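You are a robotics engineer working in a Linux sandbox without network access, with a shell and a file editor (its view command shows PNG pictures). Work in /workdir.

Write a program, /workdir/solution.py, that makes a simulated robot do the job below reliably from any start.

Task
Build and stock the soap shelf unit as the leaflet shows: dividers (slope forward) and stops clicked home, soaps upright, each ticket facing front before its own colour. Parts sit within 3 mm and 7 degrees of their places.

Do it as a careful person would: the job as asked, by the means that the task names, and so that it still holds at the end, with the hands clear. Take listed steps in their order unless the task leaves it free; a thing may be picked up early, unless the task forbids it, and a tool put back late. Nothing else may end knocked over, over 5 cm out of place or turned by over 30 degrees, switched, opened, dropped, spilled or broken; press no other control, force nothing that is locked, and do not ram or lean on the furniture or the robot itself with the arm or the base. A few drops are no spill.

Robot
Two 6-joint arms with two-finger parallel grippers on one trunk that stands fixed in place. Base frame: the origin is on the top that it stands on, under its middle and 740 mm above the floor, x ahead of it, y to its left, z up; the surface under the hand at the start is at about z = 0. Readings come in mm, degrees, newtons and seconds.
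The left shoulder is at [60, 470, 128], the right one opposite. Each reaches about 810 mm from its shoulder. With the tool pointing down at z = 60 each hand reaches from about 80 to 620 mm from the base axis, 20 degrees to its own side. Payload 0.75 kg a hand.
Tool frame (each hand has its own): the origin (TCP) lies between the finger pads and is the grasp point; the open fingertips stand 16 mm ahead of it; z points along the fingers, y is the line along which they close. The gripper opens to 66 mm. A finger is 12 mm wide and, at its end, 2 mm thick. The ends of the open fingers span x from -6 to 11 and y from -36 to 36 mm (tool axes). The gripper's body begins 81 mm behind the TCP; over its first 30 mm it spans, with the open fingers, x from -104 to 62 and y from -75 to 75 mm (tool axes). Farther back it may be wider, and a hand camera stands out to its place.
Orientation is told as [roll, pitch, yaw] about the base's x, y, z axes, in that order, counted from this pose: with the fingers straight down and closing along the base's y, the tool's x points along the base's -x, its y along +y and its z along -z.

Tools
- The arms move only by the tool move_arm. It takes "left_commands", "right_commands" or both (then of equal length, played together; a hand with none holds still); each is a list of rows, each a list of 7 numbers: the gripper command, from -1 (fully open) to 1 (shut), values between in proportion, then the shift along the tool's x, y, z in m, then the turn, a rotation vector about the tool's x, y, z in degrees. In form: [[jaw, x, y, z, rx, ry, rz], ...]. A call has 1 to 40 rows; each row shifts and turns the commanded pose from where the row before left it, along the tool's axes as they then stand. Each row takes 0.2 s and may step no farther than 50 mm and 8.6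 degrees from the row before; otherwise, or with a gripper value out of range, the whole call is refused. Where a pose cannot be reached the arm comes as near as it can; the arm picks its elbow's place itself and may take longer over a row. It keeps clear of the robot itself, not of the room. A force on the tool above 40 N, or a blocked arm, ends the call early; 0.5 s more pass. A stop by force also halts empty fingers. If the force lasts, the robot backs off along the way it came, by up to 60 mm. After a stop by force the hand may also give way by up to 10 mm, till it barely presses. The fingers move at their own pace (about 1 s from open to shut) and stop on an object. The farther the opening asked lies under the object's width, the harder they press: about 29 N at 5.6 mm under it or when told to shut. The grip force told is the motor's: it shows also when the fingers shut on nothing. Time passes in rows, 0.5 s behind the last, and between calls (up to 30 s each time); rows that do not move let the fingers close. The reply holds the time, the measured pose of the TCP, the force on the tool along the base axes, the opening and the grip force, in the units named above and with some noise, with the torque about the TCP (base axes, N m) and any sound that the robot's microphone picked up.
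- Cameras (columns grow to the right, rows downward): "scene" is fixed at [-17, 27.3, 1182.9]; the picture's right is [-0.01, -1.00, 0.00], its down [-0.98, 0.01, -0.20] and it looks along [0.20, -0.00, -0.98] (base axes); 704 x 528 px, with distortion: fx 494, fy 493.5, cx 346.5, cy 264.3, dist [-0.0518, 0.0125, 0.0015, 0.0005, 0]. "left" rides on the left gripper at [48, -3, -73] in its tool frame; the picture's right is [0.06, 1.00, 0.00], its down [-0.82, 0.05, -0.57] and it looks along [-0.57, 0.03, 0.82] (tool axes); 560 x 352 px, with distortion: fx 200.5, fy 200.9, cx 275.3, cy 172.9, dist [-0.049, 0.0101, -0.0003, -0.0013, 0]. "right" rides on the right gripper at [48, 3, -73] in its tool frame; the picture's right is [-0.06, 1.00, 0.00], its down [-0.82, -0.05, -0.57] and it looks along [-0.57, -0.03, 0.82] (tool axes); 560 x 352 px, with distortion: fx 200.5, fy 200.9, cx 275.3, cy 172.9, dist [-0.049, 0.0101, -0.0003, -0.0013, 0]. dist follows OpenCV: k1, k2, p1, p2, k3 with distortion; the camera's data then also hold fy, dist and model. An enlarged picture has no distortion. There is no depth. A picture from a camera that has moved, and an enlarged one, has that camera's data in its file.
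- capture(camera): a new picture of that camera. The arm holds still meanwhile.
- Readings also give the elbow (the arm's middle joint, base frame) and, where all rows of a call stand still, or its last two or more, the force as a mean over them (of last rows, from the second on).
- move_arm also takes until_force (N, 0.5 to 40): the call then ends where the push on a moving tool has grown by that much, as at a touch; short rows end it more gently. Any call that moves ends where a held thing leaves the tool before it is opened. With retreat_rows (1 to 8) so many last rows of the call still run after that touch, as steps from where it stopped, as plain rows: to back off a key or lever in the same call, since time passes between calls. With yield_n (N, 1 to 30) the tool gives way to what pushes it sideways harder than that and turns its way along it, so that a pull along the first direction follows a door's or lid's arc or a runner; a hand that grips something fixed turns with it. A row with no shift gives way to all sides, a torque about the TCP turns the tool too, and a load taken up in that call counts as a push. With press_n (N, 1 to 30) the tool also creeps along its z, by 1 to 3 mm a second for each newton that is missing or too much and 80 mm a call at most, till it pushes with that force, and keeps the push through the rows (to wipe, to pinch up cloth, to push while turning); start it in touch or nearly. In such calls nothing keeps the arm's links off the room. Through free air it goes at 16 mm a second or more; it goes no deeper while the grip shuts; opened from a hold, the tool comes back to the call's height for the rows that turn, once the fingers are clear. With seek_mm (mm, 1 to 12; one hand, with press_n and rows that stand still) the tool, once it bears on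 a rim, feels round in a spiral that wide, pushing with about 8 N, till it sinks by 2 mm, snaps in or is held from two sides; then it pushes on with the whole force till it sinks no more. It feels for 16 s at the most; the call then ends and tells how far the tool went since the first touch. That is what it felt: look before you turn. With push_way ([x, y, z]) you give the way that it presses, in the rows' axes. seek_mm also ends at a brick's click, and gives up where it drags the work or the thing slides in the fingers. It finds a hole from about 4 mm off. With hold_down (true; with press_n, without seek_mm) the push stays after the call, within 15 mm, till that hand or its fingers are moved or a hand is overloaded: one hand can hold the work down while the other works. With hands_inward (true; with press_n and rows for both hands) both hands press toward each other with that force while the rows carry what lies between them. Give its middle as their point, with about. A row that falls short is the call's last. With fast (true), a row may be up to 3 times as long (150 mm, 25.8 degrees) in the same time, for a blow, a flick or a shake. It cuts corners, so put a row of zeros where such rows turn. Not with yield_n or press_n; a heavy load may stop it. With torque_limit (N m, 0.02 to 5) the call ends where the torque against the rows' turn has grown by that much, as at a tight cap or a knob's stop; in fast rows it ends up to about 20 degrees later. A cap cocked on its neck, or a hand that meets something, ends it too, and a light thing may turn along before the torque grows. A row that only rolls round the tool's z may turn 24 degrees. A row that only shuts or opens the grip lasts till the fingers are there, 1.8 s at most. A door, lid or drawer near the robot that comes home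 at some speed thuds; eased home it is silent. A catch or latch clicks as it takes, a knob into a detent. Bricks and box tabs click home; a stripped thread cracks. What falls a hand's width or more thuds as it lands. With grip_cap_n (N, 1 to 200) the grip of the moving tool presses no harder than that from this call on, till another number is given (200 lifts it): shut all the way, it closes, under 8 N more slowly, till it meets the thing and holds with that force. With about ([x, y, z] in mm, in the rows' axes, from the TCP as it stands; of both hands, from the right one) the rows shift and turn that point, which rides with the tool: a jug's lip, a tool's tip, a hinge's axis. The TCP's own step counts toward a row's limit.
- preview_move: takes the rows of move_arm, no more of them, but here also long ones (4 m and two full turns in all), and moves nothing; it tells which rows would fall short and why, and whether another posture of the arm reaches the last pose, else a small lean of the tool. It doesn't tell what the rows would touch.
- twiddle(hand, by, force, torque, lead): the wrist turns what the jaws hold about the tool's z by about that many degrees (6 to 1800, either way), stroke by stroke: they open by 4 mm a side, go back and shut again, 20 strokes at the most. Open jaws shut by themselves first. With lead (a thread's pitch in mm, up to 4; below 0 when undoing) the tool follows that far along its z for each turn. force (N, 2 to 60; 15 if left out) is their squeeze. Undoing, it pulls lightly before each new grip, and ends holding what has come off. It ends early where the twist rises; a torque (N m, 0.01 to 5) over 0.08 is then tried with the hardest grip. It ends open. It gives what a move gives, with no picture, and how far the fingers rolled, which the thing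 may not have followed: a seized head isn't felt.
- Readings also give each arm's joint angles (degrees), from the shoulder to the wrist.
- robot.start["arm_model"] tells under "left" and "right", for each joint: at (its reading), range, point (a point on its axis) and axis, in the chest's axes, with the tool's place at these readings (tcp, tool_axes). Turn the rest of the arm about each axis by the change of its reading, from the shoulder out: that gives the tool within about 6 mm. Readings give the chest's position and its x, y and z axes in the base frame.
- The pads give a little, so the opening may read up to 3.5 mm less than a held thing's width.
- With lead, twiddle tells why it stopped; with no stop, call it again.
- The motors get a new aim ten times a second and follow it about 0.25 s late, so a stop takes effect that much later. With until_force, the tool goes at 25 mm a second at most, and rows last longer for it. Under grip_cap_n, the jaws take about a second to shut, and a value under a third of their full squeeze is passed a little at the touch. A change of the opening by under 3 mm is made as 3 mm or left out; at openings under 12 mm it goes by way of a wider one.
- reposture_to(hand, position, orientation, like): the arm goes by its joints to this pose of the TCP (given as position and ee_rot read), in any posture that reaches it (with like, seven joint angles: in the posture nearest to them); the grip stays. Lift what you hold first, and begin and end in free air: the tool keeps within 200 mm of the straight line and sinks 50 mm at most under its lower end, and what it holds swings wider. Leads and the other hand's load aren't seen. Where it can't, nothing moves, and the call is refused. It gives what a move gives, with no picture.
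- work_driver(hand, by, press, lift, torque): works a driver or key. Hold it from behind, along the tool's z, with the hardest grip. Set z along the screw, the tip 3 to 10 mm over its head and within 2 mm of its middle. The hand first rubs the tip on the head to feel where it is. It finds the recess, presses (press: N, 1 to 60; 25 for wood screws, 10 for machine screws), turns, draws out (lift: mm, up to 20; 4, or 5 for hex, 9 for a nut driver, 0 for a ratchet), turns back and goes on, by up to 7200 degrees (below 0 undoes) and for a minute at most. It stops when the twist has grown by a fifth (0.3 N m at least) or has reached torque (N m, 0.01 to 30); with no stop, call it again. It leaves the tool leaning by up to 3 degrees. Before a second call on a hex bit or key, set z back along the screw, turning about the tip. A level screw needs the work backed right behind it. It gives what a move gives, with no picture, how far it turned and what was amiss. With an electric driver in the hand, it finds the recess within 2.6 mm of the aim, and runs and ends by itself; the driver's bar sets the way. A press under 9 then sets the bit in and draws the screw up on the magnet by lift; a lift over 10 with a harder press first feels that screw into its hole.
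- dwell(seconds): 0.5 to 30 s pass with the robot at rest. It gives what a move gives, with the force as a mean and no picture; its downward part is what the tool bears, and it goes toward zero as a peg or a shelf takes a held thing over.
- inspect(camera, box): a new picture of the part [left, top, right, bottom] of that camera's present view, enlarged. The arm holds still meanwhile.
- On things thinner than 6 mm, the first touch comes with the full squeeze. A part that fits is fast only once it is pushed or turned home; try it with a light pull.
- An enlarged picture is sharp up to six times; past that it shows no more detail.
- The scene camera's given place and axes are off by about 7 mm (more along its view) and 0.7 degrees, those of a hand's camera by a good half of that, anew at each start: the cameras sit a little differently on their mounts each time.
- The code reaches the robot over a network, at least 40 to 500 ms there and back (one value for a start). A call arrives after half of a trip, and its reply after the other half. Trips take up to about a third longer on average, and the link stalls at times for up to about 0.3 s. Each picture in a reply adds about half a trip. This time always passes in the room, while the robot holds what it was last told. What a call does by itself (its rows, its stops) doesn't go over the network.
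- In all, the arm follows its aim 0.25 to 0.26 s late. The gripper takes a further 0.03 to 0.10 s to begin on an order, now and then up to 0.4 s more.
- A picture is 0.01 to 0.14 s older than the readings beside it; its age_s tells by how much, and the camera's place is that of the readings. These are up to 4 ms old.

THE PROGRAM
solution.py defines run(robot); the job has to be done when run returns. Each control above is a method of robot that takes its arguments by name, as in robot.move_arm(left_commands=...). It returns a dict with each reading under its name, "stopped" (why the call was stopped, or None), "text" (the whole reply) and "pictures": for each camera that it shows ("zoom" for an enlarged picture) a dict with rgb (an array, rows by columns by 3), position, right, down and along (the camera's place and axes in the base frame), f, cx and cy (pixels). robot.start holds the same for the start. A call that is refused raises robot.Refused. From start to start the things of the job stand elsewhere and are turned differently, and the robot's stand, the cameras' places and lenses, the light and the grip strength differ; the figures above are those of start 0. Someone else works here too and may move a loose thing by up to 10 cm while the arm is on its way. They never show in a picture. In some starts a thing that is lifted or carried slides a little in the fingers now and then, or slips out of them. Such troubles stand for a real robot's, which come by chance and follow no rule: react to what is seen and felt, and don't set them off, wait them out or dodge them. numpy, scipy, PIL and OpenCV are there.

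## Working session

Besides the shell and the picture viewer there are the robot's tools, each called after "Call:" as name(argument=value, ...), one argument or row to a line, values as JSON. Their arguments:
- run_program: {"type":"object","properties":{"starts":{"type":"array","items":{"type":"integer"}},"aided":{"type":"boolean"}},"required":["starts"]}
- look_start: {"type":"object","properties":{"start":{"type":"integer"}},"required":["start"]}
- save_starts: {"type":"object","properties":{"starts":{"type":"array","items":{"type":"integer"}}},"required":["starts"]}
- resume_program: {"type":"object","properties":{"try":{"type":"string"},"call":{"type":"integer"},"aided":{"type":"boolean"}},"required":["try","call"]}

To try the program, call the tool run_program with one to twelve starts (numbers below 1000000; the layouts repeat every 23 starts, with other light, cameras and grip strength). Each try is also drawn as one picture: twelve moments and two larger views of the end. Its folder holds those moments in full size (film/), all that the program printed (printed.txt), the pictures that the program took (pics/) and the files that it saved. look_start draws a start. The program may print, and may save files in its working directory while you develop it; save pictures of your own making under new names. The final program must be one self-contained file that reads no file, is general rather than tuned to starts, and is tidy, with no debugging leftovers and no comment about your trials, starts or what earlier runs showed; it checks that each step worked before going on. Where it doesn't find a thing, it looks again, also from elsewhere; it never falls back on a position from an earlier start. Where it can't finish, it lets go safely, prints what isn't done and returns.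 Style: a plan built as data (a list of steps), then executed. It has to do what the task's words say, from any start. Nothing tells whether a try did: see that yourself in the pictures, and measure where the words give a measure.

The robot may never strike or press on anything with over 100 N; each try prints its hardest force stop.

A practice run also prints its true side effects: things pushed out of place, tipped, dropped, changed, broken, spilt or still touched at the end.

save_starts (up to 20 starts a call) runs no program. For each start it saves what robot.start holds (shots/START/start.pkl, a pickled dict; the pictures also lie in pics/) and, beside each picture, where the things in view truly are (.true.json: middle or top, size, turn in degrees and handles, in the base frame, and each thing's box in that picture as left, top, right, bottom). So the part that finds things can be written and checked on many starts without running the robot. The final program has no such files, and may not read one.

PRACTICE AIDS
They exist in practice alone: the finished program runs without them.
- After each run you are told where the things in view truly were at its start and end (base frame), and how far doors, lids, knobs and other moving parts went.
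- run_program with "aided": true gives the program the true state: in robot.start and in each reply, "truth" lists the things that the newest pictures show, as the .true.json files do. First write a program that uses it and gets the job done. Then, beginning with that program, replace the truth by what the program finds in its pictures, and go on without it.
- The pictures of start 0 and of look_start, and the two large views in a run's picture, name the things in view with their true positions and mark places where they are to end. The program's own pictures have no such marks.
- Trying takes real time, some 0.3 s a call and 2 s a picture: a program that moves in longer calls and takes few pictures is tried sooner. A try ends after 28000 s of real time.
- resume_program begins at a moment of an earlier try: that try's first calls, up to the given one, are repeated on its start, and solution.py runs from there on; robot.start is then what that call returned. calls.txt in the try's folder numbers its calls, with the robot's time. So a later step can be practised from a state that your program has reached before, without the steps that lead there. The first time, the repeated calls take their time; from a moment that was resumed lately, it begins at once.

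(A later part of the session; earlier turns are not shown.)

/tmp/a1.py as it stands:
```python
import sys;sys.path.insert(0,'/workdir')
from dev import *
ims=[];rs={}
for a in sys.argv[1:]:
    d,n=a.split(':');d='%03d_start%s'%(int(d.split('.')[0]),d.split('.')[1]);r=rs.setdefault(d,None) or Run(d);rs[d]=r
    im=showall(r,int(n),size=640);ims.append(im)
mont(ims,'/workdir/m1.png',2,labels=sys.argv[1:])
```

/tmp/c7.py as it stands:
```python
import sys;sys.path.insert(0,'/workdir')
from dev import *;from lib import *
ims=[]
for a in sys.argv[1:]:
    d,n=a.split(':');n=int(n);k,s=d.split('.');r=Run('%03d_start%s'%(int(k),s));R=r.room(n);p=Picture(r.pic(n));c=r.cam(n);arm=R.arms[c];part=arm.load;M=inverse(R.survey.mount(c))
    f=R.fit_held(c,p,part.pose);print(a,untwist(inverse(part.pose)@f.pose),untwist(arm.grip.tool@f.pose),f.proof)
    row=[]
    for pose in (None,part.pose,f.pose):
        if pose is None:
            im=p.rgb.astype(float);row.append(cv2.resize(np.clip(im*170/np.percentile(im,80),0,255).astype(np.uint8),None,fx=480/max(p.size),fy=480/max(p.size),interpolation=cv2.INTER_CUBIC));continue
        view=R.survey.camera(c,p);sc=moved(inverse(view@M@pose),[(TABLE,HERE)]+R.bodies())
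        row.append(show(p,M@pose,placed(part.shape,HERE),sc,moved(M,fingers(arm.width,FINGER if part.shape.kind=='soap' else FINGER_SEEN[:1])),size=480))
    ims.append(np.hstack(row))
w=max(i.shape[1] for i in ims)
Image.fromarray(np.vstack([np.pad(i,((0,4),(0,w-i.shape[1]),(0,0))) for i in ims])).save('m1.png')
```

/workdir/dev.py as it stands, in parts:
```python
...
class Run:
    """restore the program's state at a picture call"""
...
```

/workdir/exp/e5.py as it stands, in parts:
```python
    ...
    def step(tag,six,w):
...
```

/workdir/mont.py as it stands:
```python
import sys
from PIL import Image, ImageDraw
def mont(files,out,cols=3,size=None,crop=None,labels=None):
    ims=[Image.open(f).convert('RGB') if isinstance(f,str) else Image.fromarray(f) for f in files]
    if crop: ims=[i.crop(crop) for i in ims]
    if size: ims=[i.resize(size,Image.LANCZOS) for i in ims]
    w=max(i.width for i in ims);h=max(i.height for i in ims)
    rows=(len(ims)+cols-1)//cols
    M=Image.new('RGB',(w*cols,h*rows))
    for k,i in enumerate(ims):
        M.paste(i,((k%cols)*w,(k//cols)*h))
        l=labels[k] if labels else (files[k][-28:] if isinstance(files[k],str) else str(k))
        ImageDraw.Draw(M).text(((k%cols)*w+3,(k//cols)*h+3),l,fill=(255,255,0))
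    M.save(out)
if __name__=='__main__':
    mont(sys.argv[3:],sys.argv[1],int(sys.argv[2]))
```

View /workdir/m1.png

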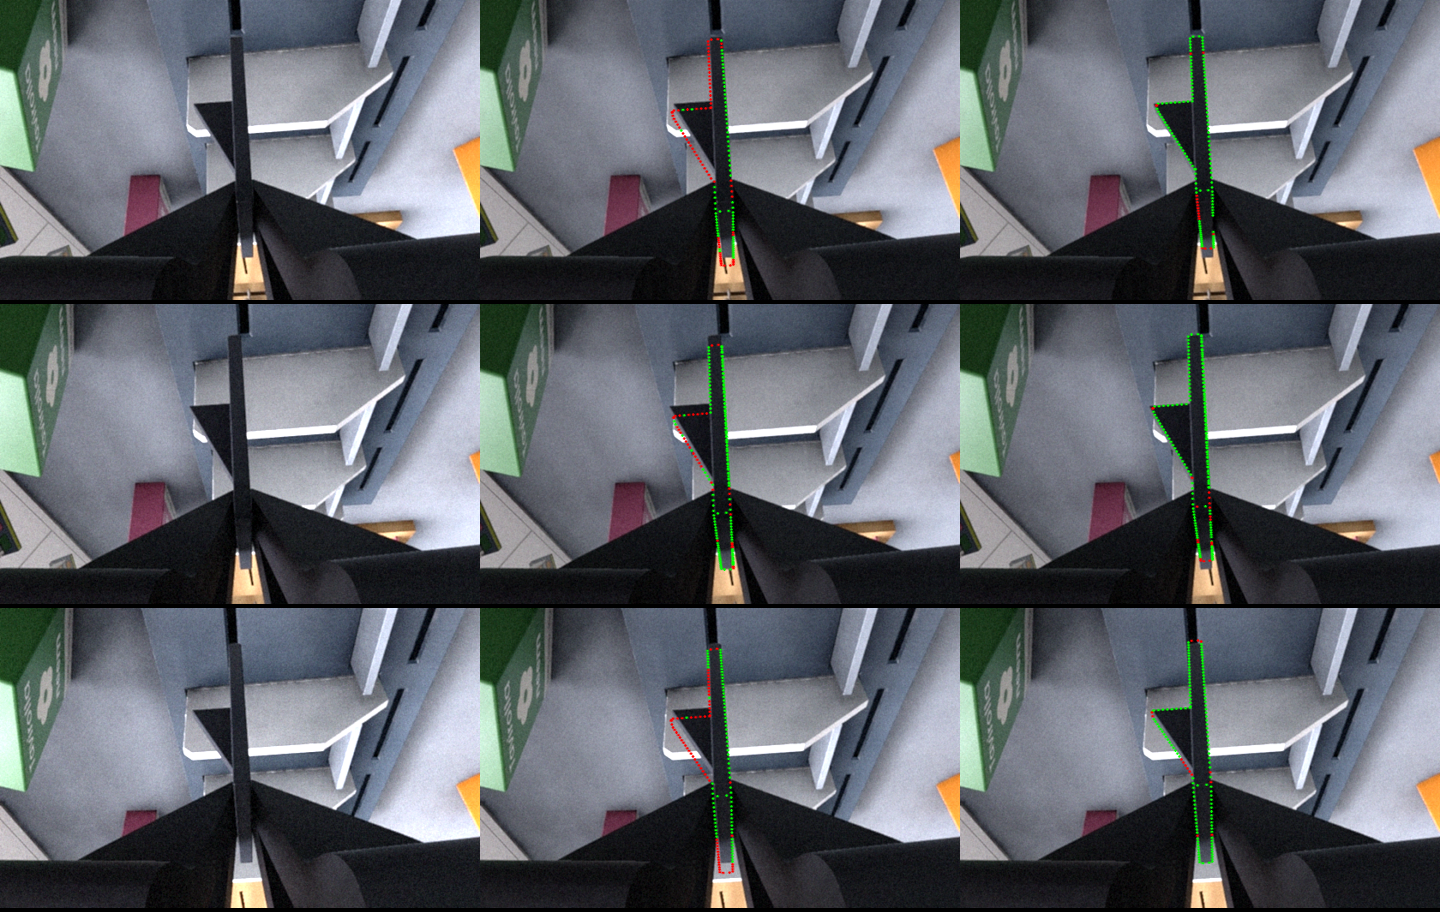

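```bash
cd /workdir && sed -n '680,1066p' runs/016_start8/log.txt | grep -v -E " go |travel|fit (left|right) base|settle|push (12|18|24|0) " | cut -c1-130
```

```text
 610   764 ONWARD right -> rack [ 80. -64.]
 612   775   fit right rack [-1.7 -0.2  0.1  0.1  0.   0.1] 371 0.90
 613   775   hold 3.0 back stop [ 0.  -3.7  1.9 -1.6 -0.2  0.2] 118 0.81 
 615   778   fit right rack [-1.2  0.1 -0.4  0.  -0.2  0.1] 269 0.81
 616   778   hold 3.0 back stop [-0.1  0.   0.   0.   0.   0.3] 109 0.72 
 619   782   push 5 [ 0.   0.1  0.1 -0.1  0.   0.1] [2.2 4.  8.1]
 620   783   seat False (0, 0) 4.05
 623   786   fit right rack [-0.2  0.7  0.3  0.1 -0.1 -0.1] 339 0.88
 624   786   hold 3.0 back stop [-0.1 -0.2 -0.4 -0.1  0.1  0.2] 121 0.72 
 626   789   fit right rack [ 0.   0.4 -0.1  0.1 -0.1  0. ] 246 0.78
 627   789   hold 3.0 back stop [ 0.1 -0.1  0.   0.   0.  -0.2] 109 0.70 
 630   793   push 5 [ 0.1  0.1 -0.1 -0.1  0.1  0.2] [ -4.2 -11.4   5.7]
 631   794   felt [ 0.   0.  -0.3  0.   0.   0. ]
 634   797   seat True (0, 0) 3.49
 636   799   jaw 13 13.00 0.00 [-0.1 -0.1 -0.2  0.   0.  -0.1]
 638   801   fit right rack [-0.1 -0.2  0.2  0.   0.   0.2] 480 0.73
 638   801   part back stop [-0.4  0.4  1.5  0.   0.6  0. ] 96 0.83 
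 638   801   put [0. 0. 0. 0. 0. 0.]
 639   801 soaps [('g', 265, -274, 40), ('g', 403, -109, 152), ('p', 398, 63, -4), ('p', 382, -208, 66), ('o', 486, -258, 111), ('
 639   801 HOP left rack [ 80. -64.] -> base [ 33.2 -64. ] 4/14/32 yaw -90 6.12
 642   816   fit left rack [ 0.2  0.3  0.4 -0.1  0.4 -0.4] 312 0.86
 644   817   fit left rack [ 0.2  0.2  0.4 -0.1  0.4 -0.3] 295 0.84
 646   819   fit left rack [-0.1 -0.2  0.4 -0.1  0.3 -0.3] 322 0.88
 656   828   jaw 0 3.60 23.50 [-0.2  0.9 -0.6  0.  -0.2  0.3]
 657   829   held [ 0.  -2.2 -0.2 -0.5  0.   0. ]
 660   834   hold 3.6 back stop [-0.5  0.1 -1.1 -0.1  0.5 -0.1] 81 0.24 
 663   837   hold 3.6 back stop [0. 0. 0. 0. 0. 0.] 0 0.00 
 668   842   push 5 [ 0.  -0.7  0.3  0.2  0.   0.1] [-2.7  3.7  6.3]
 669   843   seat False (0, 0) 9.40
 673   846   hold 3.6 back stop [ 0.2 -0.3  2.  -0.3  0.   0.2] 73 0.48 
 676   849   hold 3.6 back stop [0. 0. 0. 0. 0. 0.] 0 0.00 
 679   853   push 5 [-0.3 -0.5  0.3  0.1 -0.2  0.2] [ 2.8 -6.3  9.4]
 680   854   felt [0.  0.  0.1 0.  0.  0. ]
 684   858   push 5 [-0.3 -0.2  0.2  0.1 -0.1 -0.1] [  9.9 -17.7  11.8]
 685   859   seat False (0, 0) 9.33
 689   862   hold 3.6 back stop [ 0.3 -0.2  1.  -0.2  0.   0.2] 67 0.29 
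 692   865   hold 3.6 back stop [0. 0. 0. 0. 0. 0.] 0 0.00 
 695   869   push 5 [-0.1 -0.5  0.2  0.1 -0.1  0.2] [ 2.  -3.   8.2]
 696   870   seat False (0, 2) 9.15
 700   873   hold 3.6 back stop [ 0.3  0.  -0.2 -0.1  0.   0.3] 69 0.34 
 703   876   hold 3.6 back stop [0. 0. 0. 0. 0. 0.] 0 0.00 
 706   880   push 5 [-0.1 -0.2  0.1  0.   0.  -0.2] [  6.1 -10.1  12. ]
 707   881   seat False (0, -2) 8.40
 711   884   hold 3.6 back stop [ 0.3 -0.1  1.4  0.   0.   0.2] 66 0.29 
 714   887   hold 3.6 back stop [0. 0. 0. 0. 0. 0.] 0 0.00 
 717   890   push 5 [-0.2 -0.5  0.4  0.  -0.3 -0.1] [  9.3 -18.1  14. ]
 718   891   seat False (1.5, 0) 7.57
 722   895   hold 3.6 back stop [0.3 0.1 0.9 0.1 0.  0.2] 67 0.35 
 725   898   hold 3.6 back stop [0. 0. 0. 0. 0. 0.] 0 0.00 
 728   902   push 5 [-0.3 -0.1  0.6  0.  -0.2 -0.1] [  5.4 -12.8  11.7]
 729   903   felt [0. 0. 2. 0. 0. 0.]
 733   907   push 5 [-0.1 -0.3  0.1 -0.1 -0.2 -0.1] [  9.7 -17.4  12.5]
 734   908   seat False (-1.5, 0) 9.39
 738   911   hold 3.6 back stop [ 0.  -1.  -7.7 -0.9  0.   0.2] 50 0.65 
 741   914   hold 3.6 back stop [0. 0. 0. 0. 0. 0.] 0 0.00 
 745   919   push 5 [ 1.5 -0.2  2.   0.2  0.1 -0.2] [ 2.1 -3.6  9.4]
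 749   923   !! stopped in row 2 (left hand): the force on the tool passed its limit at 40 N (the readings are from after the stop
 749   923   push 29 [ 0.6  0.6 -1.  -0.1  0.   0.2] [-7.4 11.6 -1.9]
 750   924   push 34 [-0.3 -1.1  0.9  0.3  0.   0.1] [  4.3 -11.3  31.3]
 751   925   seat False (0, 4) 2.54
 755   929   hold 3.6 back stop [-1.1 -0.3  0.3 -0.2  0.5  0.4] 53 0.67 
 758   932   hold 3.6 back stop [0. 0. 0. 0. 0. 0.] 0 0.00 
 762   937   push 5 [ 3.8 -1.4  4.2  0.4  0.3 -0.1] [0.7 0.5 6.3]
 764   939   seat False (0, -4) -5.87
 768   943   hold 3.6 back stop [-0.2 -3.  -0.8 -2.3  0.5  0.7] 77 0.73 
 771   946   hold 3.6 back stop [0. 0. 0. 0. 0. 0.] 0 0.00 
 776   951   push 5 [ 1.  -0.4  2.   0.   0.   0. ] [ 5.2 -9.3 12.4]
 780   955   !! stopped in row 2 (left hand): the force on the tool passed its limit at 40 N (the readings are from after the stop
 780   955   push 29 [ 0.2  0.6 -1.   0.   0.   0.4] [-7.4 14.2 -3. ]
 781   957   !! stopped in row 4 (left hand): the force on the tool passed its limit at 40 N (the readings are from after the stop
 781   957   push 34 [ 0.4 -0.1 -0.2  0.1  0.1  0.2] [-6.7 14.5 -2.7]
 782   958   seat False (0, 0) 0.35
 784   961 RECOVER
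 786   963   jaw 0 3.60 24.30 [-0.1  0.4  1.5 -0.1 -0.2  0. ]
 790   971   fit scene base [ 0.2 -0.3  0.2 -0.1  0.1 -0.1] 1796 0.66
 792   971   fit scene rack [-1.7  3.4 -0.5 -0.1 -0.1 -0.5] 1088 0.97
 793   971 soaps [('g', 265, -274, 40), ('g', 403, -109, 152), ('p', 398, 63, -4), ('p', 382, -208, 66), ('o', 486, -258, 111), ('
 793   971 ONWARD left -> base [33.2  0. ]
 796   980   hold 3.2 back stop [-0.3  0.6  1.1  0.7  0.3 -0.9] 168 0.75 
 799   983   hold 3.2 back stop [0. 0. 0. 0. 0. 0.] 0 0.00 
 802   987   seat True (0, 0) 3.34
 804   989   jaw 13 13.30 0.20 [ 0.1  0.6 -0.3 -0.1  0.1 -0.2]
 806   991   part back stop [ 0.   0.4 -0.2  0.5 -0.6  0.2] 38 0.38 
 806   991 NOT SHOWN 0.38 
 806   991 LOSE BACK_STOP base [314.  -44.6   9. ]
 806   991 TROUBLE carry_out a back stop does not stand in its slot
 806   991 RECOVER
 809   998   fit scene base [ 0.  -0.2  0.2  0.   0.1  0. ] 1754 0.64
 811   998   fit scene rack [ 0.1  0.1 -0.4 -0.1 -0.1  0. ] 1081 0.96
 812   998 soaps [('g', 265, -274, 40), ('g', 403, -109, 152), ('p', 398, 63, -4), ('p', 382, -208, 66), ('o', 486, -258, 111), ('
 814  1007   part back stop [ 0.4  0.4 -1.7  0.2  1.9  0.2] 65 0.54 
 814  1007 SEEK True base
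 815  1007 soaps [('g', 265, -274, 40), ('g', 403, -109, 152), ('p', 398, 63, -4), ('p', 382, -208, 66), ('o', 486, -258, 111), ('
 815  1007 HOP right base [33.2  0. ] -> base [ 33.2 -64. ] 4/14/-0 yaw 90 6.11
 826  1028   jaw 0 3.60 24.60 [ 0.3 -0.7 -0.4  0.1  0.   0.1]
 827  1030   held [0.  0.4 0.8 0.2 0.  0. ]
 830  1034   hold 3.6 back stop [ 0.   0.7  0.3  0.5  0.  -1.1] 57 0.29 
 833  1037   hold 3.6 back stop [ 0.   0.6  1.   0.3  0.  -1.2] 57 0.37 
 836  1040   push 5 [ 1.   0.1  3.4 -0.2  0.2 -0.1] [-1.9 -4.3  4.1]
 840  1044   push 29 [-0.3 -0.3  0.1  0.2 -0.1  0. ] [ 6.5 10.2 36.8]
 841  1046   !! stopped in row 2 (right hand): the force on the tool passed its limit at 43 N (the readings are from after the sto
 841  1046   push 34 [ 0.  -0.2  0.   0.   0.  -0.1] [2.2 2.4 2.7]
 842  1046   seat False (0, 0) -0.40
 846  1050   hold 3.6 back stop [ 0.1  0.2  0.1  0.2  0.  -0.5] 70 0.42 
 849  1053   hold 3.6 back stop [ 0.2  0.9  0.5  0.7  0.  -0.9] 57 0.24 
 852  1057   push 5 [0. 0. 0. 0. 0. 0.] [ 5.3  7.1 16. ]
 853  1058   felt [0.  0.  0.3 0.  0.  0. ]
 856  1061   push 5 [ 2.1  0.   3.9 -0.2  0.4 -0.2] [-3.6 -4.9  1.8]
 860  1065   push 29 [-0.1  0.   0.1  0.  -0.1 -0.1] [ 4.1  8.5 35.1]
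 861  1067   !! stopped in row 2 (right hand): the force on the tool passed its limit at 40 N (the readings are from after the sto
 861  1067   push 34 [ 0.  -0.3 -0.1  0.1  0.  -0.2] [2.4 2.7 2.3]
 862  1068   seat False (0, 0) -0.02
 866  1071   hold 3.6 back stop [ 0.2  1.8  4.3 -0.7  0.  -0.9] 73 0.61 
 869  1074   hold 3.6 back stop [ 0.1  0.7  0.8  0.5  0.  -0.4] 78 0.32 
 872  1078   push 5 [ 0.  -0.1  0.   0.   0.   0. ] [-0.1 -0.2 10.4]
 876  1082   push 29 [ 0.   0.   0.   0.   0.  -0.2] [-2.   0.5 31.7]
 877  1083   !! stopped in row 2 (right hand): the force on the tool passed its limit at 40 N (the readings are from after the sto
 877  1083   push 34 [ 0.   0.  -0.1  0.1  0.   0. ] [2.  2.7 2.4]
 878  1084   seat False (0, 2) 4.63
 882  1088   hold 3.6 back stop [-0.6  0.1  0.1  0.1  0.3  0.4] 87 0.45 
 885  1090   hold 3.6 back stop [ 0.  -0.9 -1.2 -0.6  0.1 -0.5] 59 0.41 
 888  1094   push 5 [-0.2  0.1  0.9  0.1 -0.1  0. ] [1.9 6.6 6.9]
 892  1098   !! stopped in row 2 (right hand): the force on the tool passed its limit at 40 N (the readings are from after the sto
 892  1098   push 29 [ 0.  -0.1 -0.1  0.1 -0.1  0. ] [2.4 3.8 2.3]
 893  1099   push 34 [-0.1  0.3  0.2  0.1  0.2  0. ] [ 6.2  8.7 36.8]
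 894  1101   seat False (0, -2) 4.90
 898  1104   hold 3.6 back stop [-0.2  0.   0.1  0.   0.1 -0.2] 71 0.38 
 901  1107   hold 3.6 back stop [ 0.5  0.1  0.1  0.  -0.2  0.3] 64 0.28 
 905  1112   push 5 [0.  0.  0.  0.1 0.  0. ] [-1.3  0.1  9.2]
 909  1116   push 29 [ 0.   0.1  0.1  0.1  0.  -0.1] [ 5.5  8.  34.5]
 910  1117   !! stopped in row 2 (right hand): the force on the tool passed its limit at 41 N (the readings are from after the sto
 910  1117   push 34 [ 0.   0.  -0.2  0.1  0.  -0.1] [2.1 3.4 3.8]
 911  1118   seat False (1.5, 0) 4.86
 915  1121   hold 3.6 back stop [ 0.1  0.   0.1  0.   0.  -0.3] 86 0.48 
 918  1124   hold 3.6 back stop [ 0.1  0.1 -0.2  0.1  0.  -0.3] 80 0.47 
 921  1128   push 5 [-0.2  0.   0.1  0.  -0.1  0. ] [ 1.5  4.2 11.2]
 922  1129   felt [ 0.   0.  -3.7  0.   0.   0. ]
 925  1133   push 5 [ 0.  -0.1  0.  -0.1 -0.1 -0.1] [ 5.6  8.9 15.5]
 926  1134   seat False (-1.5, 0) 8.69
 930  1137   hold 3.6 back stop [ 0.4 -0.8 -0.4 -0.7 -0.1 -0.1] 68 0.47 
 933  1140   hold 3.6 back stop [ 0.8 -1.1  0.4 -1.  -0.3  0.4] 63 0.51 
 937  1144   push 5 [-0.2  0.2  0.   0.  -0.1  0.1] [-0.1  0.1 11.9]
 938  1146   seat False (0, 4) 8.82
 942  1149   hold 3.6 back stop [-0.1 -2.7  2.4 -2.1 -0.1 -0.7] 79 0.60 
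 945  1152   hold 3.6 back stop [-0.2  0.  -0.1  0.1  0.2 -0.3] 88 0.57 
 948  1156   push 5 [-0.2  0.1  1.5 -0.1  0.   0. ] [ 0.6 -1.1  6.1]
 952  1160   push 29 [0.  0.1 0.  0.  0.  0. ] [ 3.   5.  33.2]
 953  1161   !! stopped in row 2 (right hand): the force on the tool passed its limit at 40 N (the readings are from after the sto
 953  1161   push 34 [-0.4 -0.4  0.1  0.2 -0.1  0. ] [3.  3.2 3.2]
 954  1162   seat False (0, -4) 2.80
 958  1166   hold 3.6 back stop [-0.1  0.  -0.2  0.   0.  -0.3] 73 0.41 
 961  1169   hold 3.6 back stop [0. 0. 0. 0. 0. 0.] 0 0.00 
 965  1174   push 5 [ 0.1  0.2  1.5  0.  -0.1  0. ] [-0.5  1.   3.9]
 969  1178   !! stopped in row 2 (right hand): the force on the tool passed its limit at 40 N (the readings are from after the sto
 969  1178   push 29 [-0.1 -0.1  0.   0.3 -0.2  0. ] [1.7 2.1 2.1]
 970  1179   push 34 [-0.2  0.2  0.1  0.   0.1 -0.1] [ 2.1  5.1 34.3]
 971  1180   seat False (0, 0) 2.69
 973  1184 RECOVER
```

```bash
cd /workdir && cat > /tmp/q1.py <<'E'
import sys;sys.path.insert(0,'/workdir')
from dev import *;from lib import *
r=Run('016_start8');last=None
for i,e in enumerate(r.L):
    if e[2].get('heard'): print(i,e[0],e[2]['heard'])
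for i in (287,303,304,307,450,610,638,806,815,830,846,866,985,1006):
    e=r.L[i];print(i,e[0],e[1] if e[0]!='move_arm' else '',[(t['centre'],t['yaw'],t['tilt']) for t in e[2].get('truth') or [] if 'back' in t['name']],len(e[2].get('truth') or []))
print(r.L[846][2]['text'][:1500])
E
python3 /tmp/q1.py; python3 /tmp/a1.py 16.8:829 16.8:832 16.8:845 16.8:865 2>&1 | tail -3
```

```text
78 move_arm snap
128 move_arm snap
154 move_arm snap
180 move_arm snap
232 move_arm snap
257 move_arm snap
283 move_arm snap
1026 move_arm snap
287 move_arm  [([244.0, 291.0, 36.0], -89.0, 1)] 16
303 capture {'camera': 'right'} [([244.0, 292.0, 36.0], -88.0, 0)] 16
304 inspect {'camera': 'right', 'box': [247, 19, 308, 205]} [([244.0, 292.0, 36.0], -88.0, 0)] 16
307 inspect {'camera': 'right', 'box': [249, 18, 308, 194]} [([244.0, 292.0, 36.0], -88.0, 0)] 16
450 capture {'camera': 'scene'} [([244.0, 292.0, 36.0], -88.0, 0)] 16
610 capture {'camera': 'scene'} [([244.0, 292.0, 36.0], -88.0, 0)] 16
638 capture {'camera': 'right'} [([244.0, 292.0, 36.0], -88.0, 0)] 16
806 capture {'camera': 'left'} [([242.0, 294.0, 36.0], -89.0, 0)] 16
815 capture {'camera': 'scene'} [([242.0, 294.0, 36.0], -89.0, 0)] 16
830 inspect {'camera': 'right', 'box': [250, 61, 309, 215]} [([242.0, 294.0, 36.0], -89.0, 0)] 16
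846 inspect {'camera': 'right', 'box': [250, 61, 309, 215]} [([242.0, 294.0, 36.0], -89.0, 0)] 16
866 inspect {'camera': 'right', 'box': [250, 61, 309, 215]} [([242.0, 294.0, 36.0], -89.0, 0)] 16
985 inspect {'camera': 'right', 'box': [250, 59, 307, 221]} [([242.0, 294.0, 36.0], -89.0, 0)] 16
1006 capture {'camera': 'scene'} [([242.0, 294.0, 36.0], -89.0, 0)] 16
2.25 times; it has an f, cx and cy of its own
```

View /workdir/m1.png

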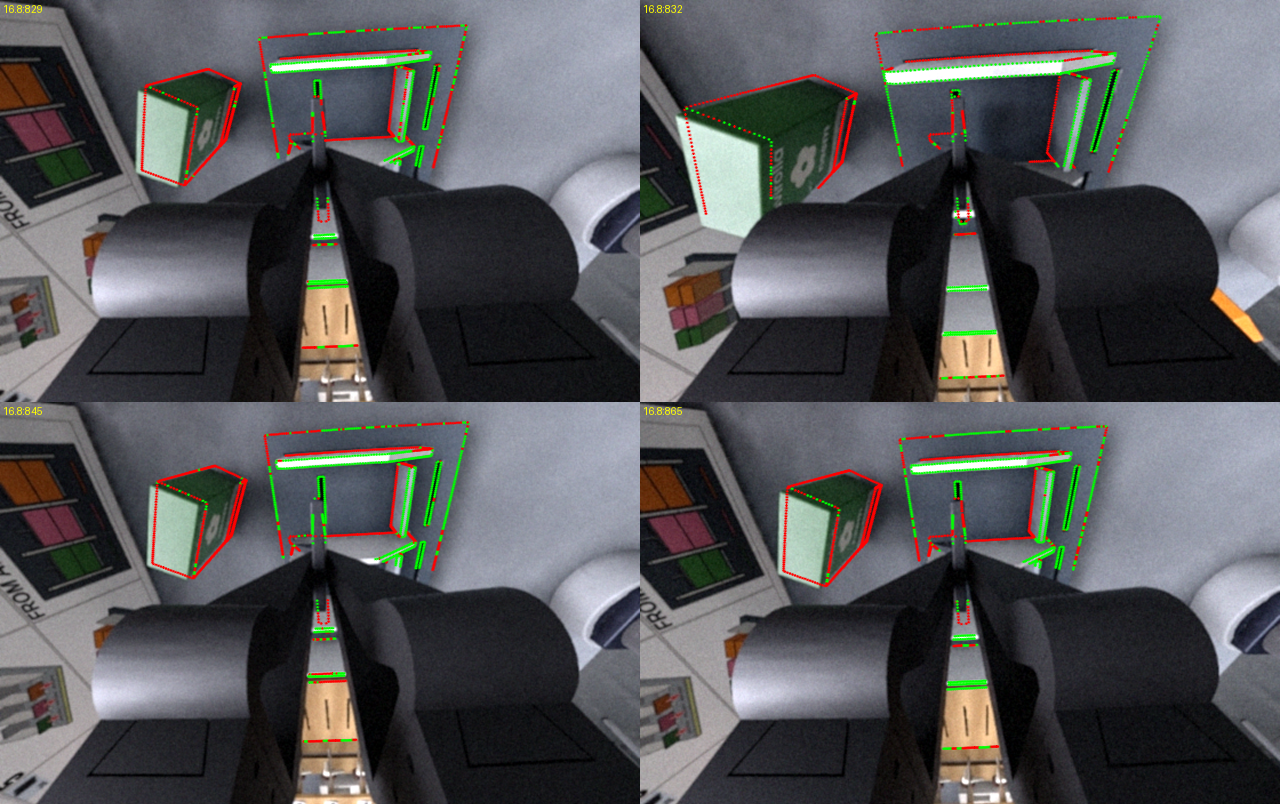

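```bash
cd /workdir && python3 /tmp/c7.py 16.8:660 16.8:830 16.8:846 16.8:866
```

```text
16.8:660 [-0.52  0.08 -1.12 -0.06  0.54 -0.11] [-0.52 -2.13 -1.35 -0.52  0.54 -0.11] 0.24115112843596506
16.8:830 [-0.02  0.74  0.31  0.55  0.03 -1.09] [-0.02  1.13  1.1   0.75  0.03 -1.09] 0.2891679306699614
16.8:846 [ 0.12  0.23  0.12  0.19 -0.04 -0.48] [ 0.12  0.63  0.91  0.39 -0.04 -0.48] 0.41856986071775903
16.8:866 [ 0.19  1.84  4.29 -0.66 -0.01 -0.9 ] [ 0.19  2.22  5.43 -0.46 -0.01 -0.9 ] 0.6130604321741148
```

View /workdir/m1.png

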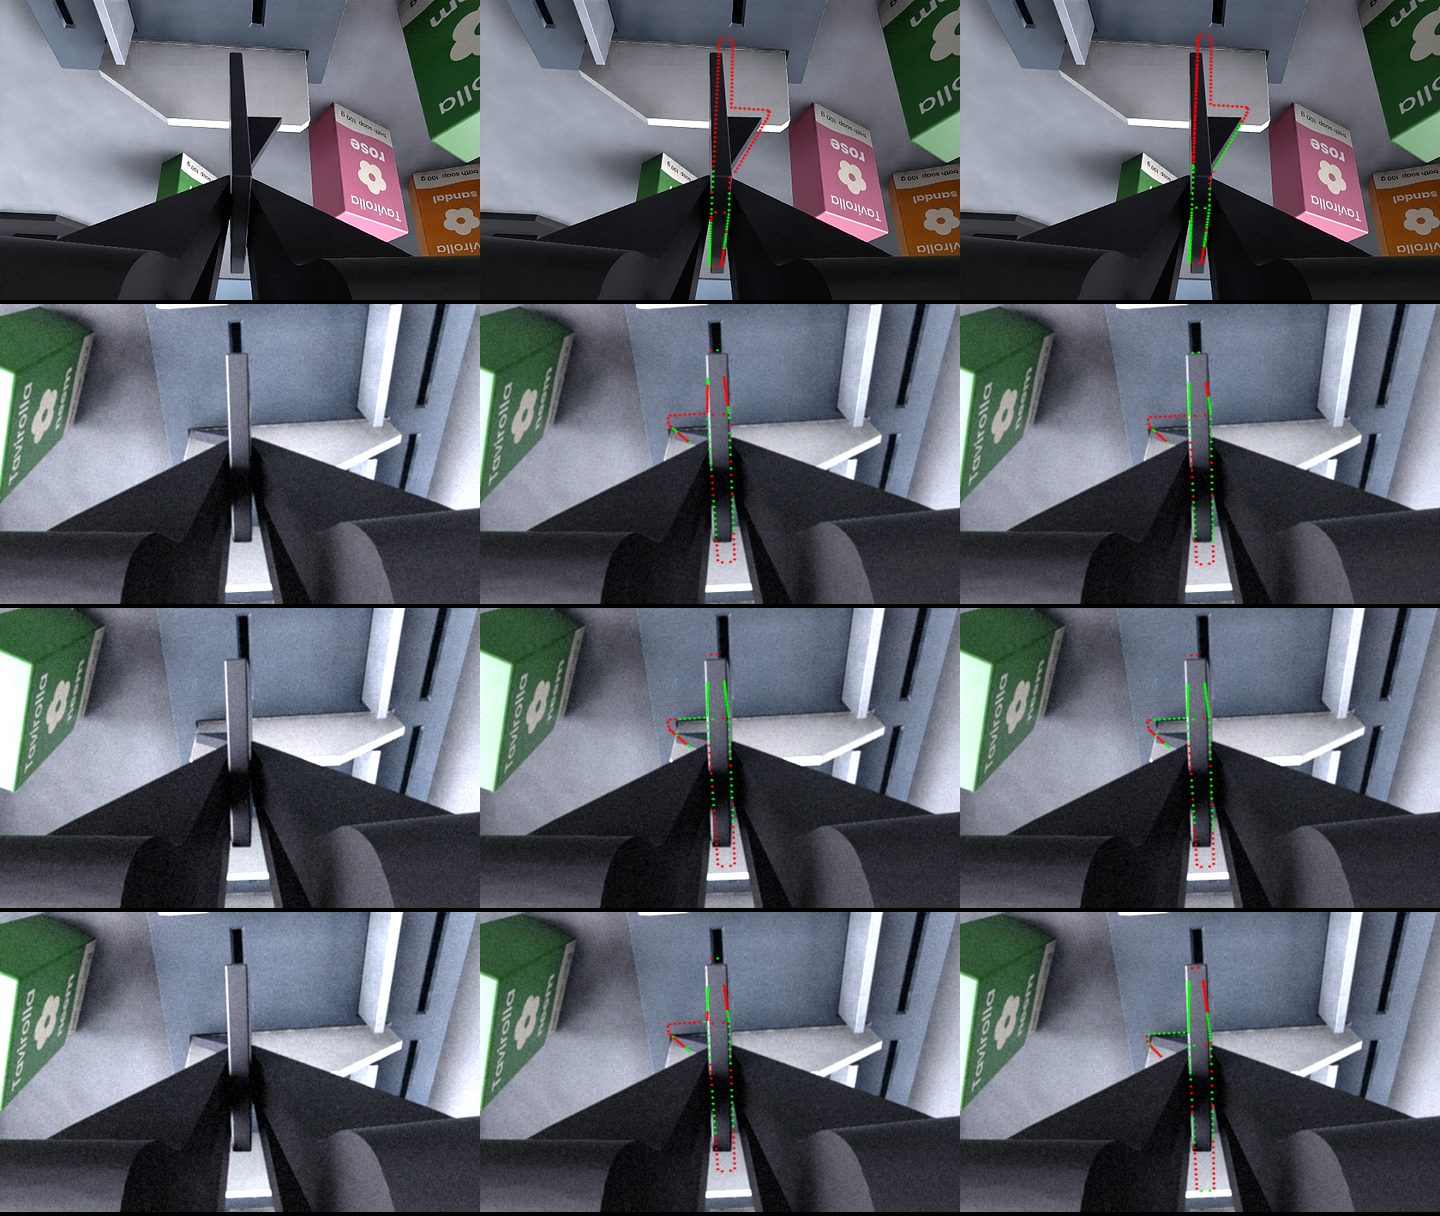

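```bash
cd /workdir && cat > /tmp/h1.py <<'E'
import glob,re,collections,numpy as np
rows=[]
for d in sorted(glob.glob('/workdir/runs/01[3-9]_*')+glob.glob('/workdir/runs/02*')):
    cur=None
    for l in open(d+'/log.txt'):
        m=re.search(r'STEP (?!END)(.*)',l)
        if m: step=m.group(1)
        if 'HOP' in l or 'ONWARD' in l:
            m=re.search(r'HOP (\w+) (\w+) .*-> (\w+) \[.*\] (\d+)/(\d+)/(-?\d+)',l)
            cur=None
            if m and int(m.group(4))<5:
                cur=dict(run=d[-13:].split('/')[-1],n=int(l.split()[0]),kind=step.split(' of')[0].split()[0] if 'ticket' not in step else 'ticket',src=m.group(2),dst=m.group(3),tilt=int(m.group(6)),seats=[],holds=[],snap=False);rows.append(cur)
        if cur is None: continue
        if '  seat' in l: cur['seats'].append((l.split()[3],float(l.split()[-1])))
        if '  hold' in l:
            m=re.search(r'\[(.*?)\] (\d+) ([\d.]+)',l);cur['holds'].append((int(l.split()[0]),np.array(m.group(1).split(),float),float(m.group(3))))
        if 'snap' in l: cur['snap']=True
if __name__=='__main__':
  T=collections.defaultdict(lambda:[0,0,0])
  for r in rows:
    if not r['seats']: continue
    slid=any(np.abs(h[1][1:3]).max()>2 and h[2]>.5 for h in r['holds'][:2]);ok=r['seats'][0][0]=='True'
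    t=T[r['kind'],r['tilt']];t[0]+=1;t[1]+=slid;t[2]+=not ok
    if not ok: print(r['run'],r['n'],r['kind'],r['src'],r['dst'],r['tilt'],'slid' if slid else '',[(a[0],b) for a,b in r['seats']],[(h[1][1:4].tolist(),h[2]) for h in r['holds'][:2]])
  for k in ('divider','front','back','ticket'): print(k,{t:v for (kk,t),v in sorted(T.items()) if kk==k})
E
python3 /tmp/h1.py
```

```text
013_start0 330 ticket rack base 16 slid [('F', 3.14), ('T', 2.63)] [([-1.0, -2.9, -2.0], 0.88), ([-1.2, -4.0, 0.4], 0.87)]
013_start1 290 ticket rack base -5 slid [('F', 3.61), ('T', 5.49)] [([3.0, 4.8, 0.0], 0.68), ([-0.6, -2.9, -0.1], 0.88)]
013_start1 347 ticket rack base 0 slid [('F', 4.81), ('F', 4.83), ('F', 4.81), ('F', 8.02), ('F', 4.77), ('F', 4.3), ('F', 11.07), ('F', 7.66), ('F', 3.78)] [([3.4, 2.6, 4.7], 0.6), ([0.0, -5.3, -0.5], 0.88)]
013_start2 31 divider rack base 0 slid [('F', 3.73), ('T', 2.89)] [([-0.5, -0.9, -0.7], 0.69), ([1.7, -3.6, 4.2], 0.75)]
013_start2 97 divider rack base 0 slid [('F', 3.25), ('T', -0.99)] [([1.5, 3.1, 4.7], 0.64), ([-0.2, -4.5, 0.4], 0.65)]
013_start6 31 divider rack base 0 slid [('F', 6.88), ('F', 3.47), ('F', 4.3), ('F', 3.87), ('F', 5.49)] [([1.2, 2.3, 3.1], 0.89), ([-1.7, 1.2, -3.5], 0.71)]
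013_start7 385 ticket base base 0  [('F', 7.49), ('T', -0.33)] [([-0.3, -0.2, 0.5], 0.78), ([-0.8, -0.3, 0.3], 0.79)]
013_start9 237 back rack base 24 slid [('F', 5.77), ('F', -0.07), ('F', 9.79), ('F', 1.68), ('F', 2.43), ('F', 1.98), ('F', 1.36), ('F', 1.48), ('F', 2.87)] [([-0.1, 0.1, -0.5], 0.78), ([-2.8, -3.6, 1.0], 0.72)]
014_start0 356 ticket rack base 16 slid [('F', 8.06), ('F', 4.62), ('F', 7.97), ('F', 3.97), ('F', 5.05), ('F', 8.0), ('F', 7.9), ('F', 6.29), ('T', 0.81)] [([-0.9, -4.9, -1.2], 0.96), ([0.0, 0.0, 0.0], 0.96)]
014_start6 55 divider base base 0  [('F', 4.97), ('T', -0.62)] [([-0.3, 1.1, -0.2], 0.96), ([0.0, 0.1, 0.0], 0.97)]
014_start6 312 back rack base 24 slid [('F', 8.33), ('F', 9.12), ('F', 8.61), ('F', 8.87), ('F', 8.76), ('T', -0.05)] [([-1.5, -3.4, -0.5], 0.82), ([0.0, 0.1, 0.0], 0.92)]
014_start9 205 front base base 0 slid [('F', 7.88), ('F', 5.78), ('F', 8.5), ('T', 1.15)] [([-1.7, -4.4, -1.9], 0.95), ([0.1, 0.0, 0.0], 0.8)]
015_start10 31 divider rack base 0  [('F', 8.21), ('T', 1.45)] [([-0.5, 0.0, -0.2], 0.95), ([-0.3, -0.2, -0.1], 0.91)]
015_start11 137 divider base base 5 slid [('F', 9.6), ('F', 7.4), ('T', 1.07)] [([0.1, -0.6, 0.1], 0.91), ([0.1, -2.1, -0.3], 0.9)]
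015_start13 268 front rack base -5  [('F', 8.86), ('T', 0.02)] [([-0.3, 0.1, 0.1], 0.85), ([-0.1, -0.1, -0.1], 0.85)]
015_start14 348 back rack base 32 slid [('F', 0.52), ('F', -7.3), ('F', 2.15), ('T', 9.87)] [([0.1, -0.1, 0.0], 0.68), ([5.8, -1.6, 6.3], 0.67)]
015_start14 477 ticket base base 0  [('F', 7.46), ('F', 4.14), ('F', 7.18), ('T', 1.31)] [([-0.3, -0.4, 0.0], 0.99), ([-0.1, 0.0, 0.0], 0.98)]
015_start15 296 back rack base 32  [('F', 7.91), ('T', 0.11)] [([-0.1, 0.6, 0.1], 0.65), ([0.7, -0.2, 0.6], 0.74)]
015_start16 453 ticket rack base 0  [('F', 2.0), ('T', 0.87)] [([0.4, -0.7, 0.0], 1.0), ([0.1, 0.1, 0.0], 1.0)]
015_start3 330 back rack base 24  [('F', 8.84), ('F', 8.29), ('F', 8.23), ('T', -0.35)] [([0.5, 0.3, 0.4], 0.56), ([0.1, -0.1, 0.1], 0.55)]
015_start4 212 front base base 0  [('F', 7.53), ('T', -0.26)] [([0.0, 0.1, 0.0], 0.16), ([-1.8, 1.6, 0.1], 0.95)]
015_start5 348 ticket rack base 0  [('F', 4.43), ('F', 4.66), ('F', 4.7), ('F', 8.63), ('T', 3.57)] [([-0.5, -0.1, -0.2], 0.91), ([-0.1, 0.2, 0.0], 0.77)]
016_start24 346 ticket base base 0  [('F', 8.89), ('F', 3.58), ('F', 9.36), ('T', 0.85)] [([-0.1, -0.3, 0.3], 0.99), ([-0.1, 0.0, 0.0], 1.0)]
016_start25 239 front rack base 0  [('F', 9.76), ('T', 2.91)] [([-0.2, -0.2, -0.2], 0.59), ([-0.1, 0.0, -0.1], 0.79)]
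016_start25 393 back rack base -5  [('F', 8.07), ('T', 0.23)] [([0.8, 0.3, 0.3], 0.83), ([0.1, -0.2, 0.0], 0.71)]
016_start25 486 ticket rack base 10  [('F', 9.42), ('T', 2.15)] [([-0.4, 0.3, -0.3], 1.0), ([-0.2, -0.2, -0.2], 0.95)]
016_start30 282 back rack base 32  [('F', 8.97), ('T', 0.17)] [([-0.7, 0.9, -0.4], 0.52), ([0.0, 0.0, 0.0], 0.0)]
016_start4 288 back rack base 24  [('F', 6.49), ('T', 0.1)] [([-0.4, -0.8, -0.4], 0.62), ([0.0, 0.0, 0.0], 0.0)]
016_start4 410 ticket base base 0  [('F', 3.84), ('T', 3.27)] [([0.0, 0.6, 0.3], 1.0), ([-0.1, 0.3, 0.0], 1.0)]
016_start8 288 back rack base 32 slid [('F', 2.81), ('F', 7.63), ('F', 6.05), ('F', 3.81), ('F', 3.81), ('F', 8.32), ('F', 0.79), ('F', 1.49), ('F', 0.57)] [([4.5, -8.0, 0.6], 0.77), ([0.0, 0.0, 0.0], 0.0)]
016_start8 639 back rack base 32  [('F', 9.4), ('F', 9.33), ('F', 9.15), ('F', 8.4), ('F', 7.57), ('F', 9.39), ('F', 2.54), ('F', -5.87), ('F', 0.35)] [([0.1, -1.1, -0.1], 0.24), ([0.0, 0.0, 0.0], 0.0)]
016_start8 815 back base base 0  [('F', -0.4), ('F', -0.02), ('F', 4.63), ('F', 4.9), ('F', 4.86), ('F', 8.69), ('F', 8.82), ('F', 2.8), ('F', 2.69)] [([0.7, 0.3, 0.5], 0.29), ([0.6, 1.0, 0.3], 0.37)]
divider {-24: [1, 0, 0], -16: [3, 2, 0], 0: [115, 18, 5], 5: [16, 3, 1], 10: [3, 1, 0], 16: [4, 0, 0], 24: [7, 2, 0]}
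front {-5: [9, 4, 1], 0: [63, 11, 3], 5: [21, 2, 0], 10: [5, 2, 0]}
back {-10: [3, 0, 0], -5: [6, 0, 1], 0: [15, 2, 1], 5: [2, 0, 0], 10: [6, 2, 0], 16: [21, 5, 0], 24: [16, 8, 4], 32: [7, 2, 5]}
ticket {-10: [16, 4, 0], -5: [5, 1, 1], 0: [55, 5, 7], 5: [8, 3, 0], 10: [8, 3, 1], 16: [3, 2, 2]}
```

```bash
cd /workdir; ls exp
```

```text
basic.py
e2.py
e3.py
e4.py
e5.py
e6.py
e7.py
rec.py
trace.py
```

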